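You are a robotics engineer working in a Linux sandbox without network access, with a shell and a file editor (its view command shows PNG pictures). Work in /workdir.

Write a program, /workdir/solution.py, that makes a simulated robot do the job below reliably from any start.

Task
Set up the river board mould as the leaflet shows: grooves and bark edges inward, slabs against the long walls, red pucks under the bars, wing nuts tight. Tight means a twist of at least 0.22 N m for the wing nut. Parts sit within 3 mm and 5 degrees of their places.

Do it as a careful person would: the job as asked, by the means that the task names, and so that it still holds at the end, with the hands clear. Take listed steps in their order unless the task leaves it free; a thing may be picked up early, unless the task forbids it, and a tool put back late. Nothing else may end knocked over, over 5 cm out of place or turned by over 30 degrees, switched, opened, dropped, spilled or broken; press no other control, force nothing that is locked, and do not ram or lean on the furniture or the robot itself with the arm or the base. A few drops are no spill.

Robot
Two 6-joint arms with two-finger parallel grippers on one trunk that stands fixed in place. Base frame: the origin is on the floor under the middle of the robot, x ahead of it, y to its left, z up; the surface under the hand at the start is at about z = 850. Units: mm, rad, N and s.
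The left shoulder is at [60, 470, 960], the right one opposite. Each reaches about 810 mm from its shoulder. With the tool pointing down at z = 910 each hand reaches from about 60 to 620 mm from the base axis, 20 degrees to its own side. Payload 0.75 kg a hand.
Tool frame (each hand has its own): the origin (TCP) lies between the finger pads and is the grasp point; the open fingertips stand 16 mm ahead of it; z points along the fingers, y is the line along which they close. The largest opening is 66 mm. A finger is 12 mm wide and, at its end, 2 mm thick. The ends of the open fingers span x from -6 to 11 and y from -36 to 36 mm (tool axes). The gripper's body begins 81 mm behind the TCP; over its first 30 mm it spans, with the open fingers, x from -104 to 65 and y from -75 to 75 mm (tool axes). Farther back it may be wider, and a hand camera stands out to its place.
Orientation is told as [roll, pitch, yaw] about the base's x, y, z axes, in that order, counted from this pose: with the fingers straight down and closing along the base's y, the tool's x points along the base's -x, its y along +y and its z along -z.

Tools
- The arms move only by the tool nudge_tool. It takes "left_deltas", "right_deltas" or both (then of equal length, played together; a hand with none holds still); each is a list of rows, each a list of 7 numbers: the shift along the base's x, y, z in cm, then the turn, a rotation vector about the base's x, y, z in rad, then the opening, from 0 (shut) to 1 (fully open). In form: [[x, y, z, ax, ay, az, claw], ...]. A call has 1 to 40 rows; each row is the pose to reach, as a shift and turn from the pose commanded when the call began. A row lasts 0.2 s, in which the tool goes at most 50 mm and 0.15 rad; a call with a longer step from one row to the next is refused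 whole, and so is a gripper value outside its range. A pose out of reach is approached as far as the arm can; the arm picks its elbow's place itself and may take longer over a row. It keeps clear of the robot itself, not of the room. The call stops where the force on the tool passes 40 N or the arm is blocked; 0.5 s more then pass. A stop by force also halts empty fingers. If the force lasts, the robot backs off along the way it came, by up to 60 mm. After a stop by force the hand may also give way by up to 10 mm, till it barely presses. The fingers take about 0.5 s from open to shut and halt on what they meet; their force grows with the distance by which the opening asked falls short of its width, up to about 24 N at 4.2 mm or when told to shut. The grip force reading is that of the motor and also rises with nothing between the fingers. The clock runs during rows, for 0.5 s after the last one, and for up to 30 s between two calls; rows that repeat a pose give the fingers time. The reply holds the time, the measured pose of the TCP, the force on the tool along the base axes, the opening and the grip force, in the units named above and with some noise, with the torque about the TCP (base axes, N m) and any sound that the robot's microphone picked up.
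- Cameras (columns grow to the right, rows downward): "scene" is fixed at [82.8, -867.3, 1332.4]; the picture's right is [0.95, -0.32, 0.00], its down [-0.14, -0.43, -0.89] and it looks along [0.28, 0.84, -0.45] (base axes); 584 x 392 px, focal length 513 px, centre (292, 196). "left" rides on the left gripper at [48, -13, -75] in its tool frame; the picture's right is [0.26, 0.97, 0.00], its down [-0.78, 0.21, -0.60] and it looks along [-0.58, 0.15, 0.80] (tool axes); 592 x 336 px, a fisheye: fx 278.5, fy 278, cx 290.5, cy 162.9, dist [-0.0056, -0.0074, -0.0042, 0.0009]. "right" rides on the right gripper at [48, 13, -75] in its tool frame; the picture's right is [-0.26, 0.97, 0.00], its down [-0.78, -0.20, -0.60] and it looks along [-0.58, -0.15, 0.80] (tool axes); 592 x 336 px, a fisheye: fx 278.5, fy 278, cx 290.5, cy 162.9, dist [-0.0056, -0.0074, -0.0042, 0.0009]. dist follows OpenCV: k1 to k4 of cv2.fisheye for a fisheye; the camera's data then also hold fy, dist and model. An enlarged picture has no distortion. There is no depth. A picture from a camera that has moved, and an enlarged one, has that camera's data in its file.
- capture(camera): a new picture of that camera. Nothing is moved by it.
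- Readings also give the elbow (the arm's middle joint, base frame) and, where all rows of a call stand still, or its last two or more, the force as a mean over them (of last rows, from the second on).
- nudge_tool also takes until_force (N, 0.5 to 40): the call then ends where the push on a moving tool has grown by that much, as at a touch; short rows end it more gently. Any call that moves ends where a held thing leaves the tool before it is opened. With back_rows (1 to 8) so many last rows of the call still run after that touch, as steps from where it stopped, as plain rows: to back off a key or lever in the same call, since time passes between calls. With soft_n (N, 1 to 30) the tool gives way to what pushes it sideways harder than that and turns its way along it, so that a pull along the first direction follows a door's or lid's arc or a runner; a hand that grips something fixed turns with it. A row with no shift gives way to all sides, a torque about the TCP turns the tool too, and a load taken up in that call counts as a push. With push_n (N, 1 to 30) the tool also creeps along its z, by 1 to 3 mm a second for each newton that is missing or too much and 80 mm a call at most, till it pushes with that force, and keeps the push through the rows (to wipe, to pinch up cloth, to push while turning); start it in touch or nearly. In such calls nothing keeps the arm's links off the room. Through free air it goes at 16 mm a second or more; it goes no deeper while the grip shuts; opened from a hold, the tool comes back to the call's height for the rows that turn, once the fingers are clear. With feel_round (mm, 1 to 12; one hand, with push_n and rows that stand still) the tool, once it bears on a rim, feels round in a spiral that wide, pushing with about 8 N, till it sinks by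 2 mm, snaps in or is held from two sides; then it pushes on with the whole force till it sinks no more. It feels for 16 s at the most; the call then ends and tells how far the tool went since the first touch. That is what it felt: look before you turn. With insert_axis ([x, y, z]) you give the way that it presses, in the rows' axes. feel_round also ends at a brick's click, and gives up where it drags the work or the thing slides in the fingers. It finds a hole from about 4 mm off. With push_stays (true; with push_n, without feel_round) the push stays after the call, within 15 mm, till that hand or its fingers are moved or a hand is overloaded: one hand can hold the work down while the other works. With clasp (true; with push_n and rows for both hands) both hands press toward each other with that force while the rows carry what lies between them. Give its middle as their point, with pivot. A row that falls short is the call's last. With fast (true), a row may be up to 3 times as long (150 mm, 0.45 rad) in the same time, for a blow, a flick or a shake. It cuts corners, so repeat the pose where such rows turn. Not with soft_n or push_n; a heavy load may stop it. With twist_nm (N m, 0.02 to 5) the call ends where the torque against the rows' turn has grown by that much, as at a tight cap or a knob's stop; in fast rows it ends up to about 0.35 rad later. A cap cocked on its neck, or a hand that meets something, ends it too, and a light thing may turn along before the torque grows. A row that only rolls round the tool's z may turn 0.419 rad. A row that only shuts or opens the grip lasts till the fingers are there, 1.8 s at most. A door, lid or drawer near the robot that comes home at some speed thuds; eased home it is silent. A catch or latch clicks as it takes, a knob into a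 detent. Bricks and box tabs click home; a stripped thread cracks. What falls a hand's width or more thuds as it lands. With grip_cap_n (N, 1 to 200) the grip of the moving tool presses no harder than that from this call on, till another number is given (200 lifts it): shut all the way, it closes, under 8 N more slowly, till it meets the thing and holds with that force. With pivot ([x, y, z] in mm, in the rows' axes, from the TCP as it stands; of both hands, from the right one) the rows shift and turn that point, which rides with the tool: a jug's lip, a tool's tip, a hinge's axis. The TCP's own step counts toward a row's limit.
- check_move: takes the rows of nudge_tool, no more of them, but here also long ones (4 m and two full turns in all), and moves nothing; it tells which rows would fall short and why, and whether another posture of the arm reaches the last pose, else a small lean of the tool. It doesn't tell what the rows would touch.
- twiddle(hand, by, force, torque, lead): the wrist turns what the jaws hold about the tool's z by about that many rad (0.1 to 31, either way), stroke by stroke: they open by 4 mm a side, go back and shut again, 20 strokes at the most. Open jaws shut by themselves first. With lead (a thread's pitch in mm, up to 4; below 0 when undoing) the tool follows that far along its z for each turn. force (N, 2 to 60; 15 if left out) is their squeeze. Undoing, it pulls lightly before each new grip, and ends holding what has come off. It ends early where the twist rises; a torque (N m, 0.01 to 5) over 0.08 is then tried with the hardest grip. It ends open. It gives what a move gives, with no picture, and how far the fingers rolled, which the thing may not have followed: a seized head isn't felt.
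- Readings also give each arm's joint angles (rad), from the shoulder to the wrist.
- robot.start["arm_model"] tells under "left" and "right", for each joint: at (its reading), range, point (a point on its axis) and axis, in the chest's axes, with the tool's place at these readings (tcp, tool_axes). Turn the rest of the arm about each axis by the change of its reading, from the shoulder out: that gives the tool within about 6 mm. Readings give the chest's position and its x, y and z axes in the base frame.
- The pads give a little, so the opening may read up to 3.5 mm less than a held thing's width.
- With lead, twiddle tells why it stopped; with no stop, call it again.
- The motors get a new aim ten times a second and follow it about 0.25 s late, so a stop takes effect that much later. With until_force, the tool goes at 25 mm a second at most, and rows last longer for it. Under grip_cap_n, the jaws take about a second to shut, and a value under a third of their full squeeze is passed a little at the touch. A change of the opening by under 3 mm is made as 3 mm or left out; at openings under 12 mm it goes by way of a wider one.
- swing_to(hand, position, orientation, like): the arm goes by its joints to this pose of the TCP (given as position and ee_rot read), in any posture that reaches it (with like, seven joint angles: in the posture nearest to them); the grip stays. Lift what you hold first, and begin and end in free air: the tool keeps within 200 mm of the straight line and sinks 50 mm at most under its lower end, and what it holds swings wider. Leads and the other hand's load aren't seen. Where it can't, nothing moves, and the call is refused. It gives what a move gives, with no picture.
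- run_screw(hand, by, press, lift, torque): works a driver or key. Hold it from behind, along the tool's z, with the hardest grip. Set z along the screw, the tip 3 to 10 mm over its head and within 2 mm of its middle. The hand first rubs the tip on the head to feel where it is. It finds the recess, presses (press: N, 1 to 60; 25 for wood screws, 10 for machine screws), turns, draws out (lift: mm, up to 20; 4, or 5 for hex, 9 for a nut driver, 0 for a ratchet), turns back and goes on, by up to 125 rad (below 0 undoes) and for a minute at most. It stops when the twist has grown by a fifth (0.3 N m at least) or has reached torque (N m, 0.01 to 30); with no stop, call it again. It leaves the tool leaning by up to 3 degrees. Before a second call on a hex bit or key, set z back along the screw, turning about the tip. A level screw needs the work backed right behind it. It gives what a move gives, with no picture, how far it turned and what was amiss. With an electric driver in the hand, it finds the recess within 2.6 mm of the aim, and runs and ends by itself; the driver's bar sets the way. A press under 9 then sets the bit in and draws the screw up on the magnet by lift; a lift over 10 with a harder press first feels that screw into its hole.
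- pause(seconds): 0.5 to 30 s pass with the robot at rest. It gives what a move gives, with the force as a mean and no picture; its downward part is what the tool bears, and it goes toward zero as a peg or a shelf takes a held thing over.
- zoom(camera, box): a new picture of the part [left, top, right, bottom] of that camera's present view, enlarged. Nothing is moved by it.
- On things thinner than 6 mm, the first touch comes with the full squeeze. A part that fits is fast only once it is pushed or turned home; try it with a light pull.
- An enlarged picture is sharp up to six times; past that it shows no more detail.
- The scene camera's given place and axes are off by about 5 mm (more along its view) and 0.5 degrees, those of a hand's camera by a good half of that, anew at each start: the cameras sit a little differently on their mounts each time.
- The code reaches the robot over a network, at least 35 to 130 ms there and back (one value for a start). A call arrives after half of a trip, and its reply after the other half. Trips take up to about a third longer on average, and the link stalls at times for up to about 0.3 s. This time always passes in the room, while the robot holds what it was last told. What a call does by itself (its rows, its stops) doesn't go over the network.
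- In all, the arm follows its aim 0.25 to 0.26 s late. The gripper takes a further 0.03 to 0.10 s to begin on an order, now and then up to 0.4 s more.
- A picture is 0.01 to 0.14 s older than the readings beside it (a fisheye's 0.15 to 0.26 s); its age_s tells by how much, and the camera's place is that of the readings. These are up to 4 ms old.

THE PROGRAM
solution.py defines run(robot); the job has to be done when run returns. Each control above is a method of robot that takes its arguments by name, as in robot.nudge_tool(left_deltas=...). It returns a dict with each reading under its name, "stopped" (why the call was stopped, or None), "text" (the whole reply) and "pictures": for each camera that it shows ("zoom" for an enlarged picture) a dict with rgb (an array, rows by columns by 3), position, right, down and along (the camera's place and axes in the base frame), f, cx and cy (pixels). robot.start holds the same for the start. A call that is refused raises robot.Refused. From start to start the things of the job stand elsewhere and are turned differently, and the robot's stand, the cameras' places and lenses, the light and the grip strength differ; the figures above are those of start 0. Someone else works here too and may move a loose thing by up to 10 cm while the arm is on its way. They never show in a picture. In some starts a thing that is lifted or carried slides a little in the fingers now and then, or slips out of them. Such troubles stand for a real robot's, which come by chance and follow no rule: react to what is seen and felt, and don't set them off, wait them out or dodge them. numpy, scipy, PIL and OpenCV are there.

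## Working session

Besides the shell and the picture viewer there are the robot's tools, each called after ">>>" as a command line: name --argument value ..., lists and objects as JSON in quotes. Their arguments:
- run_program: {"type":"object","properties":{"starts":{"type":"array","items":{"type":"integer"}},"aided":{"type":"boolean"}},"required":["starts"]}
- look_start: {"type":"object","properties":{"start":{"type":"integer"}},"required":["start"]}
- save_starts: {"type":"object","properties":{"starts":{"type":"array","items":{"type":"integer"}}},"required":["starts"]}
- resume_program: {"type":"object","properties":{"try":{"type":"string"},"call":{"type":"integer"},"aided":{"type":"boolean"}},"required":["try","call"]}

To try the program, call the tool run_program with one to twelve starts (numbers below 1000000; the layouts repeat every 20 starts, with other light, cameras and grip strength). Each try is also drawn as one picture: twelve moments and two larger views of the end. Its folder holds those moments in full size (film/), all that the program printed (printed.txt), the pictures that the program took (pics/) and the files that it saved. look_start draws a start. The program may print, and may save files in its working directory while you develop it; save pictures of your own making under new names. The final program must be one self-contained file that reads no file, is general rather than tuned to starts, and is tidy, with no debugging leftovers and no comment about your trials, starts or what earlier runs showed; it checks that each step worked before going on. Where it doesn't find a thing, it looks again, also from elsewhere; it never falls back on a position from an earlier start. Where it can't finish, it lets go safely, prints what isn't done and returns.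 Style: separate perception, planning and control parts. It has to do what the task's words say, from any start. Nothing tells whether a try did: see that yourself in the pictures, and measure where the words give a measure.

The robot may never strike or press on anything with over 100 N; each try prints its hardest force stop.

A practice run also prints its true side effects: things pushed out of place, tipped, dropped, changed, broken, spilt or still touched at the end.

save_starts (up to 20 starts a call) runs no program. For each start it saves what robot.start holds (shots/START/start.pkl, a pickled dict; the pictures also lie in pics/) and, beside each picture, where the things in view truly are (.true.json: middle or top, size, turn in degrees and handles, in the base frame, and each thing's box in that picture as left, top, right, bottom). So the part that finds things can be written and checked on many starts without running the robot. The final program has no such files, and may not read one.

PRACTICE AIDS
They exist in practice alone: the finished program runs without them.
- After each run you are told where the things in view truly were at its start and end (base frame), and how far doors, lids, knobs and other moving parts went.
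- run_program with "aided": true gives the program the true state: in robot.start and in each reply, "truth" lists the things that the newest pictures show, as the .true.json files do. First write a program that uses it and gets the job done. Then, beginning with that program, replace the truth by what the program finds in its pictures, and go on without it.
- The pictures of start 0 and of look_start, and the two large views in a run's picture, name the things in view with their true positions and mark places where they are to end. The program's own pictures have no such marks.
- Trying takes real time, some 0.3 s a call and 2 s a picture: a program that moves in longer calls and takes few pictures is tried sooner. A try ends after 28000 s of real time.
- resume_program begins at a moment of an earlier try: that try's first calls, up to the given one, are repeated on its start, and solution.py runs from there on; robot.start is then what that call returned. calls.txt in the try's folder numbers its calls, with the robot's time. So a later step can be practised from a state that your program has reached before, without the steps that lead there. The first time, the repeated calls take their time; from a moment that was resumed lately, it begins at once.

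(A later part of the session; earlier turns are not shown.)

```bash
cd /workdir && cat src/g_search.py src/k_survey.py
```

```text
from f_scene import *
# ======================================================================================
# Perception 3: finding parts without knowing where they lie
# ======================================================================================


def board_colour(shots):
    """The middling colour of the wood that fills most of the pictures."""
    pixels = np.vstack([shot.image[::6, ::6].reshape(-1, 3) for shot in shots])
    wooden = (warmth(pixels) > 0.14) & (redness(pixels) < 0.15) & (pixels[:, 0] > 90)
    return np.median(pixels[wooden], 0) if wooden.sum() > 50 else np.array([185.0, 155, 110])


def colour_match(look, rgb, wood):
    """How well colours suit a material, from 0 to 1, in light that gives the board the colour wood."""
    warm, red, bright = warmth(rgb) - warmth(wood), redness(rgb) - redness(wood), rgb.mean(-1) / wood.mean()
    grey = ramp(-warm, 0.06, 0.13)
    return {DARK: grey * ramp(-bright, -0.8, -0.6),
            WHITE: grey * ramp(bright, 0.6, 0.9),
            METAL: grey * ramp(bright, 0.2, 0.35),
            MIRROR: np.maximum(grey, ramp(-bright, -0.75, -0.55) * ramp(-red, -0.1, -0.05)) * ramp(bright, 0.12, 0.25),
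            RED: ramp(red, 0.18, 0.3),
            WALNUT: ramp(-bright, -0.8, -0.65) * ramp(red, 0.01, 0.06) * ramp(-red, -0.3, -0.2),
            ASH: ramp(bright, 0.7, 0.9) * (1 - grey)}[look]


class Overhead:
    """Shots redrawn as seen from straight above at one height: their edges and how well their colour suits a look."""

    DIRECTIONS = 12

    def __init__(self, shots, z, region, margin, cell, look, covers=()):
        self.low, self.cell, self.z = region[:, :2].min(0) - margin, cell, z
        xs, ys = np.meshgrid(*(np.arange(a, b, cell) for a, b in zip(self.low, region.max(0)[:2] + margin)))
        outline = cv2.convexHull(np.rint((region[:, :2] - self.low) / cell).astype(np.int32))
        self.within = cv2.fillConvexPoly(np.zeros(xs.shape, np.float32), outline, 1)
        points = np.dstack([xs, ys, np.full(xs.shape, z)])
        self.seen, sums = np.zeros(xs.shape), np.zeros((*xs.shape, 3))
        for shot in shots:
            seen = shot.shows(points)
            if not seen.any():
                continue
            sparse = points[::3, ::3]
            hidden = shot.hidden(sparse.reshape(-1, 3), covers).reshape(sparse.shape[:2]).astype(np.uint8)
            seen &= cv2.dilate(hidden, np.ones((3, 3))).repeat(3, 0).repeat(3, 1)[:len(xs), :xs.shape[1]] == 0
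            rgb = shot.colours(shot.project(points)[0])
            dx, dy = (cv2.Sobel(np.sqrt(rgb + 10), -1, *order, scale=1 / 4) for order in ((1, 0), (0, 1)))
            energy = (dx * dx + dy * dy).sum(-1) + 0.6
            weight = seen * ((shot.eye[2] - z) / np.linalg.norm(points - shot.eye, axis=-1)) ** 6
            sums += weight[..., None] * np.dstack([(dx * dx - dy * dy).sum(-1) / energy, 2 * (dx * dy).sum(-1) / energy,
                                                   colour_match(look, rgb, board_colour([shot]))])
            self.seen += weight
        means = (sums / (self.seen[..., None] + 0.01)).astype(np.float32)
        unseen = (0.01 / (self.seen + 0.01)).astype(np.float32)
        doubled = 2 * np.pi * np.arange(self.DIRECTIONS) / self.DIRECTIONS
        self.edges = [np.maximum(means[..., 0] * np.cos(a) + means[..., 1] * np.sin(a), 0).astype(np.float32) + 0.25 * unseen
                      for a in doubled]
        self.colour = means[..., 2] + 0.4 * unseen

    def soften(self, tolerance):
        """Let edges count that lie up to tolerance beside their place."""
        size = 2 * round(tolerance / self.cell) + 1
        self.edges = [cv2.blur(cv2.dilate(layer, np.ones((size, size))), (size, size)) for layer in self.edges]
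        return self

    def spots(self, most, apart):
        """Places of the right colour with edges in all directions."""
        def blurred(layer):
            return cv2.GaussianBlur(layer.astype(np.float32) * (self.seen > 0.02), (0, 0), 7 / self.cell)

        score = np.min([blurred(layer) for layer in self.edges], 0) * (0.1 + blurred(self.colour)) * self.within
        found = []
        for _ in range(most):
            y, x = np.unravel_index(score.argmax(), score.shape)
            found.append(np.array([*(self.low + np.array([x, y]) * self.cell), self.z]))
            cv2.circle(score, (int(x), int(y)), round(apart / self.cell), 0, -1)
        return found

    def sweep(self, templates, most, apart):
        """The best places of templates. Each is a pose at x = y = 0, the points and normals of its
        outline, and points inside. Returns scores and poses, with the best first."""
        pad = int(max(np.abs(t[1]).max() for t in templates) / self.cell) + 2
        *edges, colour = (np.pad(layer, pad) for layer in (*self.edges, self.colour))
        rows, columns = self.colour.shape

        def mean(layers, points):
            total = np.zeros((rows, columns), np.float32)
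            for layer, (x, y) in zip(layers, np.rint(points / self.cell).astype(int) + pad):
                total += layer[y:y + rows, x:x + columns]
            return total / len(points)

        best, which = np.zeros((rows, columns), np.float32), np.zeros((rows, columns), int)
        for index, (_, outline, normals, inside) in enumerate(templates):
            bins = np.rint(np.arctan2(normals[:, 1], normals[:, 0]) / np.pi * self.DIRECTIONS).astype(int)
            score = mean([edges[b % self.DIRECTIONS] for b in bins], outline) * mean(itertools.repeat(colour), inside)
            which[score > best] = index
            best = np.maximum(best, score)
        best *= self.within
        found = []
        for _ in range(most):
            y, x = np.unravel_index(best.argmax(), best.shape)
            found.append((float(best[y, x]), shifted(templates[which[y, x]][0], [*(self.low + np.array([x, y]) * self.cell), 0])))
            cv2.circle(best, (int(x), int(y)), round(apart / self.cell), 0, -1)
        return found


def spread_out(points, count):
    """Indices of some points that lie far from each other."""
    chosen, distance = [0], np.linalg.norm(points - points[0], axis=1)
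    while len(chosen) < min(count, len(points)):
        chosen.append(int(distance.argmax()))
        distance = np.minimum(distance, np.linalg.norm(points - points[chosen[-1]], axis=1))
    return chosen


def top_templates(shape, rest, yaws):
    """Templates of the top face of a shape that rests at the pose rest."""
    height = np.sort(apply(rest, shape.samples[:, :3])[:, 2])[-len(shape.samples) // 4]
    seen = shape.seen_from(apply(inv(rest), [0, 0, 1e5]))
    points, normals = apply(rest, seen[:, :3]), seen[:, 6:9] @ rest[:3, :3].T
    top = np.abs(points[:, 2] - height) < 1
    points, normals = points[top], normals[top]
    some = spread_out(np.c_[points[:, :2] / np.ptp(points[:, :2], axis=0) ** 0.5, normals[:, :2]], 56)
    low, high = points.min(0), points.max(0)
    grid = np.array([[x, y, height - 1] for x in np.linspace(low[0], high[0], 12)[1:-1]
                     for y in np.linspace(low[1], high[1], 12)[1:-1]])
    grid = grid[np.min([solid.distance(apply(inv(rest), grid)) for solid in shape.solids], 0) < -0.5]
    grid = grid[spread_out(grid, 20)]
    turns = [pose(R=rot_z(yaw)) for yaw in yaws]
    return height, [(turn @ rest, *(apply(turn, p)[:, :2] for p in (points[some], normals[some], grid))) for turn in turns]


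def best_shots(shots, point, count):
    """The shots that see a point from nearest and steepest."""
    seeing = [s for s in shots if s.shows(point, 25) and not s.hidden(point[None])[0]]
    return sorted(seeing, key=lambda s: norm(s.eye - point) ** 3 / s.focal / (s.eye[2] - point[2]) ** 2)[:count]


def evenly_supported(fit, body):
    """The share of a body's edges that the pictures bear out, with a say for the short ones too."""
    hits, directions = [], []
    for edges in fit.edges:
        mine = edges.owner == edges.bodies.index(body)
        hits.append(np.minimum(edges.matched(edges.linearised([])[0], 1.5)[1][mine] / 0.5, 1))
        directions.append(np.abs(edges.tangents[mine]) @ (np.ptp(body.shape.corners, axis=0) > 100))
    if sum(map(len, hits)) < 12:
        return 0.0
    hits, lengthwise = np.concatenate(hits), np.concatenate(directions) > 0.7
    return float(min(np.mean([hits[group].mean() for group in (lengthwise, ~lengthwise) if group.any()]), hits.mean() + 0.1))


def tried(kind, T, shots, others, tilt):
    """A guess of a part's pose, settled on the shots that see it best, and how well they bear it out."""
    body = Body(kind.name, kind.shape, T)
    centre = apply(T, kind.shape.centre)
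    covariance = lever(centre, body.at) @ spread([2.5, 2.5, 0.7 + min(tilt, 4) / 2], [tilt, tilt, 150 / kind.shape.radius + 1]) \
        @ lever(centre, body.at).T
    fit = Fit(best_shots(shots, centre, 4), [body], [body], covariance, others, 3.5 if kind is NUT else 5.0).hunt(300).settle()
    if tilt < 1:
        body.T = pose([*body.at[:2], T[2, 3]], rot_z(heading(body.T[:3, 0])))
    return evenly_supported(fit, body), body


def flat_guesses(kind, shots, region, levels, covers, most):
    """Poses in which a part with a flat top may lie on one of the levels, with a rough score."""
    cell = 2.5 if kind.shape.radius > 50 else 1.5
    count = int(kind.period * kind.shape.radius / (1.8 * cell)) + 1
    found = []
    for R, z in itertools.product(kind.rests, levels):
        height, templates = top_templates(kind.shape, kind.resting(R, z), np.arange(count) * kind.period / count)
        found += Overhead(shots, height, region, kind.shape.radius * 0.6, cell, kind.look, covers).soften(cell).sweep(templates, most, 15)
    return sorted(found, key=lambda item: -item[0])[:most + len(levels)]


def sighted_template(shape, rest, eye, z):
    """The template of a shape at the pose rest, as the eye sees it against the level z."""
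    def cast(points):
        return (eye + (points - eye) * (z - eye[2]) / (points[:, 2:] - eye[2]))[:, :2]

    local_eye = apply(inv(rest), eye)
    seen = shape.seen_from(local_eye, rest[2, :3])[::2]
    seen = seen[~np.any([solid.hides(local_eye, seen[:, :3], -0.4) for solid in shape.solids], 0)]
    points, ahead, inside = (cast(apply(rest, seen[:, :3] + step)) for step in (0, seen[:, 3:6], -1.5 * unit(seen[:, 6:9])))
    return rest, points, unit((ahead - points)[:, ::-1] * [1, -1]), inside[::3]


def nut_guesses(kind, shots, region, levels, covers, most):
    """Poses in which a wing nut may stand or lie: grey spots with edges in all directions are tried."""
    found = []
    for z in levels:
        overhead = Overhead(shots, z + 10, region, 20, 1.5, kind.look, covers)
        spots = [spot for spot in overhead.spots(most + 8, 22)
                 if all(solid.distance(apply(inv(body.T), spot)) > 2 for body in covers for solid in body.shape.solids)]
        for spot in spots[:most]:
            for shot in best_shots(shots, spot, 1):
                eye = shot.eye - [*spot[:2], 0]
                near = Overhead([shot], spot[2], circle(24, 8, spot[:2]), 25, 1.0, kind.look).soften(1.0)
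                for R in kind.rests:
                    yaws = np.arange(0, np.pi if R is UPRIGHT else 2 * np.pi, 10 * DEG)
                    found += near.sweep([sighted_template(kind.shape, kind.resting(rot_z(yaw) @ R, z), eye, spot[2])
                                         for yaw in yaws], 2, 14)
    found.sort(key=lambda item: -item[0])
    return [(score, T) for i, (score, T) in enumerate(found)
            if all(norm(step_between(T, other)[:3]) > 4 for _, other in found[:i])][:2 * most]


def seek(kind, shots, region, levels, others, count):
    """Up to count parts of a kind that the shots show within a region, apart from the other bodies."""
    guesses = (nut_guesses if kind is NUT else flat_guesses)(kind, shots, region, levels, others if kind is NUT else [], count + 3)
    results = []
    for score, T in guesses:
        if all(clearance(Body(kind.name, kind.shape, T), other, 0) > -6 for other in others):
            tilt = 4 if kind is END or T[2, 2] < 0.5 else 0.5
            results.append((score, *tried(kind, T, shots, others, tilt)))
    found = []
    for score, support, body in sorted(results, key=lambda result: -result[1] * result[0] ** 0.5):
        ok = len(found) < count and support > 0.5 and all(clearance(body, other, 0) > -3 for other in [*others, *found]) \
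            and all(norm((body.at - other.at)[:2]) > 12 for other in [*others, *found] if other.shape is kind.shape)
        trace('   seek', kind.name, '*' if ok else ' ', round(score, 2), round(support, 2), apply(body.T, kind.shape.centre).round(0), round(heading(body.T[:3, 0]) / DEG), round(np.arccos(min(body.T[2, 2], 1)) / DEG))
        if ok:
            found.append(body)
    return found


def find_plate(shots, z=TABLE_Z + BOARD_THICKNESS + PLATE_HEIGHT):
    """The mould's frame, roughly, with its y pointing away from the robot."""
    height, templates = top_templates(BASE_PLATE.shape, pose((0, 0, z)), np.arange(-180, 0, 4) * DEG)
    return Overhead(shots, height, rectangle(400, 440) + [420, 0], 170, 5, DARK).soften(8).sweep(templates, 1, 60)[0]


def learn(scene, shot, parts=None, fingers=False, wide=True, least=0.45):
    """Update the scene from a shot, if the fit is borne out. Returns the fit, or None."""
    fit = scene.fit(shot, parts, fingers, wide)
    support, count = fit.support()
    trace('   learn', shot.hand.name, round(support, 2), count, (fit.strayed()[:6] * [1, 1, 1, 57, 57, 57]).round(1))
    if support < least or count < 25:
        return None
    scene.accept(fit)
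    return fit


def resting_spread(part):
    """How far off a part that was just found may be: most are known to lie flat on the board."""
    centre = apply(part.T, part.shape.centre)
    loose = part.kind is END or part.T[2, 2] < 0.9999
    covariance = spread([4, 4, 3 if loose else 0.15], [4 if loose else 0.05] * 2 + [200 / part.shape.radius])
    return lever(centre, part.at) @ covariance @ lever(centre, part.at).T
from j_motion import *
# ======================================================================================
# Control 2: the first look round
# ======================================================================================

FIRST_LOOKS = [(400, -40, 0), (400, -20, 80), (470, -120, 0), (400, 60, 30), (330, -100, -30)]
BOARD_LOOKS = {'right': [(130, 190, 300, 45), (300, 140, 300, 0), (420, 150, 260, 0), (430, 10, 260, 0), (400, 30, 280, -70),
                         (270, -20, 320, 0)],
               'left': [(0, 0, 320, 0), (-20, 20, 300, -80), (-60, 190, 300, -50), (-270, 170, 320, 0), (-240, 0, 320, 0),
                        (-350, 60, 320, -80), (-460, -20, 320, 0), (-480, 170, 320, 0), (-600, 60, 320, 0), (-560, 80, 320, 75)]}
SEARCH_ORDER = [LONG, CLAMP, WALNUT_SLAB, ASH_SLAB, PUCK, END, WASHER, NUT]


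class Survey:
    def __init__(self, scene, arms):
        self.scene, self.arms, self.shots = scene, arms, []

    def look(self, arm, target, distance, yaw):
        for goal in viewpoints(arm.hand, target, distance, yaw * DEG)[:1]:
            with contextlib.suppress(Setback):
                arm.anchor()
                arm.glide([goal], hold=2)
        self.shots.append(arm.shoot_wide())
        learn(self.scene, self.shots[-1], [], fingers=True)

    def refreshed(self):
        return [shot.refresh() for shot in self.shots]

    def settle_on_plate(self, shots):
        for shot in shots:
            if len(Edges(shot.refresh(), [self.scene.plate])) > 120:
                self.scene.accept(self.scene.fit(shot, wide=True), trust=False)
                learn(self.scene, shot)

    def run(self):
        left, right = self.arms
        left.park()
        for count, (x, y, yaw) in enumerate(FIRST_LOOKS, 1):
            self.look(right, np.array([x, y, TABLE_Z + 20]), 320, yaw)
            if count >= 3:
                score, T = find_plate(self.refreshed())
                trace('plate', score, T[:3, 3], heading(T[:3, 0]) / DEG)
                if score > 0.5:
                    break
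        self.scene.plate = self.scene.add(Part(BASE_PLATE, T), spread([25, 25, 0.02], [0.02, 0.02, 5]))
        self.settle_on_plate(self.shots)
        for arm in (right, left):
            for x, y, distance, yaw in BOARD_LOOKS[arm.hand.name]:
                self.look(arm, apply(self.scene.board, (x, y, -10)), distance, yaw)
                self.settle_on_plate(self.shots[-1:])
            arm.park()
        self.find_parts()

    def find_parts(self):
        board = self.scene.board[2, 3] + BOARD_TOP
        for kind in SEARCH_ORDER:
            xs, ys = ((-720, 490), (-110, 260)) if kind is END else BOARD
            region = apply(self.scene.board, box_corners(xs, ys, (0,)))
            for body in seek(kind, self.refreshed(), region, [board + h for h in kind.heights], list(self.scene.parts), kind.count):
                part = Part(kind, body.T)
                self.scene.add(part, resting_spread(part))
            if kind in (ASH_SLAB, WASHER):
                for shot in self.shots:
                    learn(self.scene, shot)
```

```bash
cd /workdir && cat src/i_plan.py
```

```text
from h_space import *
# ======================================================================================
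# Planning 2: where each part belongs, and the grasps and stopovers that take it there
# ======================================================================================

FLIPPED, ON_END = rot(EX * np.pi), rot(EY * np.pi / 2)
SLAB_Y = STUD_Y - LONG_WALL[1] / 2 - SLAB_BACK
SLAB_GAP = 23.0
BAR_TOP = LONG_WALL[2] + BAR[2]
NUT_START = STUD_TOP - 9.0
SHOULDER_TORQUE = 11.95


def alike(kind, T, period=None):
    """The poses in which a part looks the same as at T."""
    turns = [rot_z(yaw) for yaw in np.arange(0, 2 * np.pi - 0.01, period or kind.period or 15 * DEG)]
    if kind in (END, CLAMP):
        turns += [R @ FLIPPED for R in turns]
    return T[..., None, :, :] @ np.array([turned(np.eye(4), R, kind.shape.centre * EZ) for R in turns])


class Place:
    """Where a part belongs in the mould's frame. It is set down at the offset from there, straight
    down from the height entry."""

    def __init__(self, kind, position, yaw, entry, offset=(0, 0, 0)):
        self.kind, self.T, self.entry, self.offset = kind, pose(position, rot_z(yaw)), entry, np.array(offset, float)
        self.retouches = 0

    def poses(self, mould):
        """All poses that the part may be set down in."""
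        return alike(self.kind, mould @ shifted(self.T, self.offset), 15 * DEG if self.kind is NUT else None)


def leaflet():
    """The places to fill, step by step."""
    sides, corners = (-1, 1), list(itertools.product((-1, 1), (1, -1)))
    return [[Place(LONG, (0, y * STUD_Y, 0), np.pi * (y > 0), STUD_TOP) for y in sides],
            [Place(END, (x * (GROOVE[0] + GROOVE[1]) / 2, 0, 0), np.pi / 2, LONG_WALL[2]) for x in sides],
            [Place(kind, (0, y * SLAB_Y, 0), np.pi * (y > 0), END_WALL[2], (0, -y * SLAB_GAP, 0))
             for kind, y in ((WALNUT_SLAB, -1), (ASH_SLAB, 1))],
            [Place(PUCK, (x * STUD_X, y * PUCK_Y, SLAB_HEIGHT), 0, 10) for x, y in corners],
            [Place(CLAMP, (x * STUD_X, 0, LONG_WALL[2]), np.pi / 2, STUD_TOP - LONG_WALL[2]) for x in sides],
            [Place(WASHER, (x * STUD_X, y * STUD_Y, BAR_TOP), 0, STUD_TOP - BAR_TOP) for x, y in corners],
            [Place(NUT, (x * STUD_X, y * STUD_Y, BAR_TOP + WASHER_HEIGHT), 0, STUD_TOP - NUT_START,
                   (0, 0, NUT_START - BAR_TOP - WASHER_HEIGHT)) for x, y in corners]]


def misplacement(mould, part, place):
    """The step from a place to a part's pose, in the mould's axes. Turns that don't show are left out."""
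    poses = alike(part.kind, place.T)
    steps = np.array([step_between(T, inv(mould) @ part.T) for T in poses])
    step = steps[np.linalg.norm(steps[:, 3:], axis=1).argmin()]
    return step * [1, 1, 1, 1, 1, part.shape.radius > 50]


def pinches(kind):
    """The ways to pinch a part: the point between the pads, the line along which they close, the
    width there, and how far the fingertips reach past the point."""
    if kind is LONG:
        return [((x, 0, 28), EY, LONG_WALL[1], 8) for x in range(-60, 61, 15)]
    if kind is END:
        return [((x, 0, 20), axis, width, 4) for x in (-55, -25, 0, 25, 55) for axis, width in ((EY, END_WALL[1]), (EZ, END_WALL[2]))]
    if kind in (ASH_SLAB, WALNUT_SLAB):
        widths = ASH_WIDTHS if kind is ASH_SLAB else WALNUT_WIDTHS
        xs = np.linspace(-SLAB_LENGTH / 2, SLAB_LENGTH / 2, len(widths))
        return [((xs[i], widths[i] / 2 - SLAB_BACK, 17), EY, widths[i], 5) for i in range(5, len(widths) - 5)
                if abs(widths[i + 1] - widths[i - 1]) < 3]
    if kind is CLAMP:
        return [((x, 0, 8), EY, BAR[1], 4) for x in range(0, 46, 15)]
    if kind is NUT:
        return [((0, 0, 6.5), EY, 2 * HUB_RADIUS, 3.5), ((0, 0, 16), EX, 2 * WING[2][0], 4)]
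    radius, height = (PUCK_RADIUS, PUCK_HEIGHT) if kind is PUCK else (WASHER_RADIUS, WASHER_HEIGHT)
    return [((0, 0, height / 2), EY, 2 * radius, 3.5)]


@functools.lru_cache(maxsize=None)
class Grasps:
    """The tool's poses in a part's frame, with the point and width pinched and a cost for the twist in the grip."""

    def __init__(self, kind):
        rows = []
        leans = range(-180, 180, 15) if kind is END else range(-60, 61, 5) if kind is NUT else range(-40, 41, 5)
        for (point, closing, width, sink), side, lean in itertools.product(pinches(kind), (1, -1) if kind.period == 2 * np.pi or kind is CLAMP else (1,), leans):
            z = rot(closing * lean * DEG) @ (-EY if closing[2] else -EZ)
            R = np.c_[np.cross(side * closing, z), side * closing, z]
            T = pose(point - R @ (TIP - [0.3, 0, sink]), R)
            body = apply(T, gripper_clouds(round(width))[1])
            if min(solid.distance(body).min() for solid in kind.shape.solids) > 4:
                rows.append((T, point, width, 2 * (kind.mass * point[0] / 16) ** 2 + (point[0] / 100) ** 2 + 3 * (kind is NUT and width > 20)))
        self.poses, self.points, self.widths, self.costs = map(np.array, zip(*rows))


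def lean_cost(tool_z, tool_x, leeway=0):
    """Steep tools and steep views from the camera are preferred."""
    lean, sight = (np.arccos(np.clip(-v[..., 2], -1, 1)) for v in (tool_z, 0.9 * tool_z - 0.436 * tool_x))
    return np.where(lean < (62 + 8 * leeway) * DEG, 2 * lean ** 2 + sight ** 2, np.inf)


def fitting(relief, kind, tools, openings, wedging, leeway):
    """How well open grippers fit in among the things: a cost, and how far each has to rise to clear the support."""
    costs, lifts = np.zeros(len(tools)), np.zeros(len(tools))
    openings = np.minimum(np.rint(openings), FULL_OPENING)
    for opening in np.unique(openings):
        some = openings == opening
        fingers, body = (apply(tools[some], cloud) for cloud in gripper_clouds(opening))
        lift = np.maximum(relief.rise(fingers, 1.5) + (0 if kind is WASHER else 2), 0)
        tight = 0.5 * (relief.rise(fingers, 3) > lift + 1) + 0.4 * (relief.rise(fingers, 6) > lift + 1) \
            + 1.0 * (relief.rise(body, 12) + 12 > lift)
        if wedging:
            wedged = np.maximum(relief.rise(apply(tools[some], blade_cloud(opening)), 1.5) + 2, 3)
            tight, lift = tight + 3 * (lift >= 6), np.where(lift < 6, lift, wedged)
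        costs[some] = np.where((lift < 6 + 6 * leeway) & (relief.rise(body, 6 - 3 * leeway) + 5 - 5 * leeway < lift), tight + 0.05 * lift, np.inf)
        lifts[some] = lift
    return costs, lifts


def tool_costs(hand, relief, kind, tools, entry, openings, wedging=False, leeway=0):
    """What it costs a hand to come straight down from the height entry to each of the poses, and the rises.
    With leeway, the margins are used up that a plan keeps for a part that slides in the fingers."""
    costs, lifts = lean_cost(tools[:, :3, 2], tools[:, :3, 0], leeway), np.zeros(len(tools))
    costs[np.linalg.norm(hand.chain.wrist(tools), axis=1) > sum(hand.chain.lengths[1:3]) + 15] = np.inf
    some = np.isfinite(costs)
    if some.any():
        costs[some] += np.maximum(*(strain(hand.chain, hand.angles_for(lifted(tools[some], height)), leeway) for height in (0, entry)))
        some = np.isfinite(costs)
        tight, lifts[some] = fitting(relief, kind, tools[some], openings[some], wedging, leeway)
        costs[some] += tight
    return costs, lifts


class Options:
    """What each hand's grasps cost on a part, with the tool's poses and openings. Of the part's
    poses, the skews about its length and the gaps beside it, the best one counts."""

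    def __init__(self, hands, relief, kind, poses, entry, gaps, skews=(0,), picking=False):
        grasps, tried = Grasps(kind), []
        count = len(grasps.costs)
        for skew, (rank, gap) in itertools.product(skews, enumerate(gaps)):
            tools = (poses[:, None] @ turned(grasps.poses, rot(EX * skew), grasps.points.mean(0))).reshape(-1, 4, 4)
            openings = np.tile(np.minimum(grasps.widths + 2 * gap + 45 * abs(skew), FULL_OPENING), len(poses))
            extra = np.where(np.abs(poses[:, 2, :3] @ grasps.poses[:, :3, 1].T) < 0.15, grasps.costs, np.inf).ravel() \
                + 15 * skew ** 2 + 1.5 * bool(skew) + 0.6 * rank
            tried.append((tools, openings, extra, np.full(len(extra), bool(skew))))
        tools, openings, extra, skewed = map(np.concatenate, zip(*tried))
        some, rows = np.isfinite(extra), []
        for hand in hands:
            costs, lifts = extra.copy(), np.zeros(len(extra))
            more, lifts[some] = tool_costs(hand, relief, kind, tools[some], entry, openings[some], picking and kind.shape.radius > 50)
            costs[some] += more + (picking and kind is WASHER) * 8 * (lifts[some] > 0) * (1 - tools[some, 2, 2] ** 2)
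            best = costs.reshape(-1, count).argmin(0) * count + np.arange(count)
            rows.append((costs[best], lifted(tools[best], lifts[best]), openings[best], poses[best // count % len(poses)], skewed[best]))
        self.costs, self.tools, self.openings, self.poses, self.skewed = map(np.concatenate, zip(*rows))


def least_costs(hands, kind, poses):
    """Lower bounds of the costs of all grasps, for each of many sets of poses."""
    grasps = Grasps(kind)
    xs, ys, zs = (np.einsum('paij,gj->pagi', poses[..., :3, :3], grasps.poses[:, :3, i]).astype(np.float32) for i in range(3))
    costs, bounds = np.where(np.abs(ys[..., 2]) < 0.15, grasps.costs + lean_cost(zs, xs), np.inf), []
    for hand in hands:
        wrists = apply(poses, apply(grasps.poses, [0, 0, -hand.chain.lengths[5]])) - hand.chain.shoulder
        spare = sum(hand.chain.lengths[1:3]) - np.linalg.norm(wrists, axis=-1)
        bounds.append((costs + np.where(spare > 3, 2 * np.maximum(1 - spare / 35, 0) ** 2, np.inf)).min(1))
    return np.hstack(bounds)


def stopovers(scene, part):
    """Poses in which a part can be put down for a while, on the board or on what is already in place."""
    kind, mould = part.kind, scene.plate.T
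    relief = Relief(scene.board, [p for p in scene.parts if p is not part])
    support = Relief(scene.board, [p for p in scene.parts if p.place or p is scene.plate])
    rests = [UPRIGHT] + [ON_END] * bool(kind is END and abs(part.T[2, 1]) > 0.7)
    spots = box_corners((-330, -230, -110, -40, 0, 40, 110, 230, 280, 330), (-85, -47, 0, 47), (0,))
    grid = box_corners(np.linspace(-1, 1, 41 if kind.shape.radius > 50 else 9), np.linspace(-1, 1, 9), (0,))
    frames = (mould @ pose(spots[:, None], axis_turns(2, np.arange(0, kind.period + 0.01 - 15 * DEG * bool(kind.period), 15 * DEG)))).reshape(-1, 4, 4)
    corners = (grid[:, None, :2] * box_corners((-1, 1), (-1, 1), (0,))[:, :2]).min(-1) > (0.45 if kind.shape.radius > 50 else 0.9)
    found = []
    for R in rests:
        footprints = apply(frames, grid * (np.ptp(kind.shape.corners @ R.T, axis=0) / 2 + (5 if R is UPRIGHT else 18)))
        borne = support.at(footprints) > relief.at(footprints, 6).max(1)[:, None] - 0.9
        steady = (borne[..., None] & corners).any(1).all(1)
        found += [lifted(frame @ kind.resting(R, 0), np.median(support.at(points)[bears]) - frame[2, 3])
                  for frame, points, bears in zip(frames[steady], footprints[steady], borne[steady])]
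    return np.array(found).reshape(-1, 4, 4)


class Move:
    """One hand picks a part up and puts it down in a place, or else at a stopover."""

    def __init__(self, part, hands, start, choice, place, stopover, cost):
        grasps = Grasps(part.kind)
        h, g = divmod(choice, len(grasps.costs))
        self.part, self.hand, self.place, self.stopover, self.cost = part, hands[h], place, stopover, cost
        self.opening, self.width = start.openings[choice], grasps.widths[g]
        self.grasp = inv(part.T) @ start.tools[choice]
        labels = inv(part.T) @ start.poses[choice]
        self.point, self.closing = apply(labels, grasps.points[g]), labels[:3, :3] @ grasps.poses[g, :3, 1]


class Planner:
    """Finds the first move of the cheapest way, by at most two stopovers, from a part's pose to one of the places."""

    STOPOVER = 5.0

    def __init__(self, scene, kind, places, askew):
        self.scene, self.mould, self.kind, self.hands, self.places = scene, scene.plate.T, kind, scene.hands, places
        self.skews = np.arange(-askew, askew + 1, 8) * DEG
        self.parts = [p for p in scene.parts if p.kind is kind and not p.place]
        relief = Relief(scene.board, [p for p in scene.parts if p not in self.parts])
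        self.ends = np.array([self._end_costs(relief, place) for place in places])

    def _end_costs(self, relief, place):
        costs = Options(self.hands, relief, self.kind, place.poses(self.mould), place.entry + 8, (3,)).costs
        if self.kind is NUT:
            grasps = Grasps(NUT)
            costs += np.tile(np.where(grasps.widths < 20, 8 * np.arccos(-grasps.poses[:, 2, 2]) ** 2, np.inf), len(self.hands))
        return costs

    def _start(self, relief, part):
        options = Options(self.hands, relief, self.kind, alike(self.kind, part.T), 25, (7, 4, 3), self.skews, picking=True)
        options.costs += np.random.default_rng(part.setbacks).random(len(options.costs)) * max(part.setbacks - 1, 0)
        return options

    def _direct(self, part, start):
        totals = self.ends + np.where(start.skewed, np.inf, start.costs)
        place, choice = np.unravel_index(totals.argmin(), totals.shape)
        return Move(part, self.hands, start, choice, self.places[place], None, totals.min())

    def _by_stopover(self, part, start, limit):
        """The best move to a stopover, if the whole way costs less than the limit. Stopovers are
        rated by lower bounds, and checked in full only when they are on the best way."""
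        relief = Relief(self.scene.board, [p for p in self.scene.parts if p is not part])
        poses = alike(self.kind, stopovers(self.scene, part))
        costs, checked, last = least_costs(self.hands, self.kind, poses), np.zeros(len(poses), bool), self.ends.min(0)
        while len(poses):
            one = (costs + last).min(1) + self.STOPOVER
            onward = costs + one[:, None]
            two = (costs + onward.min(0)).min(1) + self.STOPOVER
            totals = (costs + start.costs).min(1) + np.minimum(one, two)
            first = totals.argmin()
            if totals[first] >= limit:
                break
            needed = [first] + [(onward + costs[first]).min(1).argmin()] * bool(two[first] < one[first])
            if checked[needed].all():
                return Move(part, self.hands, start, (costs[first] + start.costs).argmin(), None, poses[first, 0], totals[first])
            for i in needed:
                if not checked[i]:
                    exact = Options(self.hands, relief, self.kind, poses[i], 25, (7,)).costs
                    costs[i], checked[i] = np.maximum(exact - 0.5, costs[i]), True
        return None

    def next_move(self):
        """The move to make next, or None if no part can be brought to a place."""
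        relief, starts, best = Relief(self.scene.board, self.scene.parts), {}, None
        for part in sorted(self.parts, key=lambda part: norm(part.at - self.mould[:3, 3])):
            starts[part] = self._start(relief, part)
            move = self._direct(part, starts[part])
            best = move if best is None or move.cost < best.cost else best
            if best.cost < self.ends.min() + 1.5:
                break
        for part, start in sorted(starts.items(), key=lambda item: item[1].costs.min()):
            if start.costs.min() + self.ends.min() + self.STOPOVER + 2 < best.cost:
                best = self._by_stopover(part, start, best.cost - 1) or best
        return best if best and np.isfinite(best.cost) else None


def plan_move(scene, places):
    """The next move towards the places. Long walls may be taken a little askew, other parts only if need be."""
    kind = places[0].kind
    return next(filter(None, (Planner(scene, kind, places, askew).next_move() for askew in (24 * (kind is LONG), 40))), None)


def plan_slide(hand, relief, most_torque):
    """The shift over the free board that brings the held part near enough for the shoulder to lift it."""
    lengths = np.arange(0, 121, 8.0)
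    shifts = lengths[:, None, None] * np.array([level(angle) for angle in np.arange(24) * 15 * DEG])
    tools = shifted(hand.tool, shifts)
    angles = hand.angles_for(tools.reshape(-1, 4, 4)).reshape(*shifts.shape[:2], 6)
    excess = (hand.own_torques(angles) + hand.load_torques(angles))[..., 1] - most_torque
    if excess[0, 0] < 0:
        return np.zeros(3)
    rises = relief.rise(apply(tools, tool_cloud(hand)), 4.5)
    free = (rises < max(rises[0, 0], 0) + 4) & (strain(hand.chain, angles) <= strain(hand.chain, angles[0, 0]) + 1)
    costs = np.where(np.logical_and.accumulate(free), 500 * np.maximum(excess + 0.2, 0) + lengths[:, None], np.inf)
    return shifts.reshape(-1, 3)[costs.argmin()]


def best_release(hand, relief, poses, entry):
    """Of the poses for the held part, the one that suits the hand best, and its cost."""
    tools = poses @ inv(hand.part.grip)
    costs = tool_costs(hand, relief, hand.part.kind, tools, entry, np.full(len(tools), hand.opening + 5), leeway=1)[0]
    return min(zip(poses, costs), key=lambda option: option[1], default=(None, np.inf))


def steep_poses(hand, point, leans):
    """Poses of the tool with its tip at a point, leaning towards the shoulder and rolled every way."""
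    turns, leans = (a.ravel() for a in np.meshgrid(np.arange(-165, 166, 15) * DEG, leans))
    R = rot_z(heading(point - hand.chain.shoulder)) @ axis_turns(1, -leans) @ axis_turns(2, turns) @ TOOL_DOWN
    return pose(point - R @ TIP, R)


def slab_gaps(mould, slab):
    """How far the two ends of a slab's sawn edge are from its long wall."""
    ends = apply(inv(mould @ slab.place.T) @ slab.T, [(x * SLAB_LENGTH / 2, -SLAB_BACK, 0) for x in (-1, 1)])
    return ends[:, 1] + SLAB_BACK


def plan_push(hands, relief, mould, slab):
    """The hand, its pose in the river and the way to go, to push a slab against its long wall."""
    gaps, widths = slab_gaps(mould, slab), ASH_WIDTHS if slab.kind is ASH_SLAB else WALNUT_WIDTHS
    x = 70 * (gaps[1] - gaps[0]) / max(gaps.sum(), 1.0) + (-4 if slab.kind is ASH_SLAB else -2)
    bark = np.interp(x, np.linspace(-SLAB_LENGTH / 2, SLAB_LENGTH / 2, len(widths)), widths) - SLAB_BACK
    direction, options = -(mould @ slab.place.T)[:3, 1], []
    for hand, away in itertools.product(hands, (9, 13, 17)):
        tools = steep_poses(hand, apply(slab.T, (x, bark + away, SLAB_HEIGHT - 11)), np.arange(0, 41, 5) * DEG)
        costs, lifts = tool_costs(hand, relief, slab.kind, tools, 40, np.zeros(len(tools)))
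        costs += strain(hand.chain, hand.angles_for(shifted(tools, direction * (gaps.mean() + away + 5)))) + 0.3 * lifts \
            + 0.5 * np.abs(np.sin(2 * np.arcsin(np.clip(tools[:, :3, 1] @ direction, -1, 1))))
        options.append((costs.min(), hand, lifted(tools, lifts)[costs.argmin()], away))
    cost, hand, tool, away = min(options, key=lambda option: option[0])
    trace('   push plan', hand.name, cost, away, x, gaps)
    return (hand, tool, direction, np.interp(x, (-SLAB_LENGTH / 2, SLAB_LENGTH / 2), gaps), away) if np.isfinite(cost) else None


# How parts are led in. A row gives the shift along and across the part, the height of its lowest edge's middle over
# the entry, and the degrees by which its leading end and its leading side dip. The first row is the start, the others
# are steps from there. A level step ends at a touch.
STRAIGHT = [(0, 0, 3, 0, 0)]
INTO_GROOVES = [(-2.5, -3, 6, 1.5, 12), (0, 0, -12, 0, 0), (7, 0, 0, 0, 0), (0, 0, -2, -2, 0), (0, 6.5, 0, 0, 0),
                (0, 0, -7, 0.5, -7), (0, -0.5, -5, 0, -5)]
BETWEEN_WALLS = [(-4, 0, 10, 2.5, 0), (0, 0, -13, 0, 0), (9, 0, 0, 0, 0), (0, 0, -9, -2.5, 0), (-0.5, 0, -8, 0, 0)]
SPIRAL = [(r * np.cos(a), r * np.sin(a), 0) for r, a in zip(np.linspace(1.5, 4.5, 25), np.arange(25) * np.pi / 4)]


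class Way:
    """How a kind of part goes into its place: the rows that lead it in, how closely it has to start,
    how far from its middle the points lie that have to meet the mould, its play once it is in, and
    how far over its place it may be let go of."""

    def __init__(self, kind, rows, tolerance, reach, play, fall):
        self.kind, self.start, self.steps, self.fall = kind, np.array(rows[0], float), np.array(rows[1:], float), fall
        self.tolerance, self.play, self.keys = tolerance, play, np.array([[-reach, 0, 0], [reach, 0, 0]], float)

    def pose(self, T, row, ends=1, sides=1):
        """The part's pose at a row, where T is its pose at the entry."""
        along, size = T[:3, 0] * ends, np.ptp(self.kind.shape.corners, axis=0)
        across = np.cross(EZ, along) * sides
        edge = apply(T, self.kind.shape.centre) - EZ * size[2] / 2 + across * size[1] / 2
        x, y, z, pitch, roll = row
        return shifted(turned(T, rot(np.cross(EZ, along * pitch + across * roll) * DEG), edge), along * x + across * y + EZ * z)


WAYS = {way.kind: way for way in (
    Way(LONG, STRAIGHT, 0.9, STUD_X, 0.4, 3.5), Way(END, INTO_GROOVES, 1.4, END_WALL[0] / 2, 0.5, 3.5),
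    *(Way(kind, BETWEEN_WALLS, 2.0, SLAB_LENGTH / 2, 1.5, 3.5) for kind in (ASH_SLAB, WALNUT_SLAB)),
    Way(PUCK, STRAIGHT, 0.9, 0, 1.2, 6), Way(CLAMP, STRAIGHT, 1.1, STUD_Y, 0.6, 3.5),
    Way(WASHER, STRAIGHT, 0.7, 0, 0.4, 8), Way(NUT, STRAIGHT, 0.7, 0, 0.3, 6))}
```

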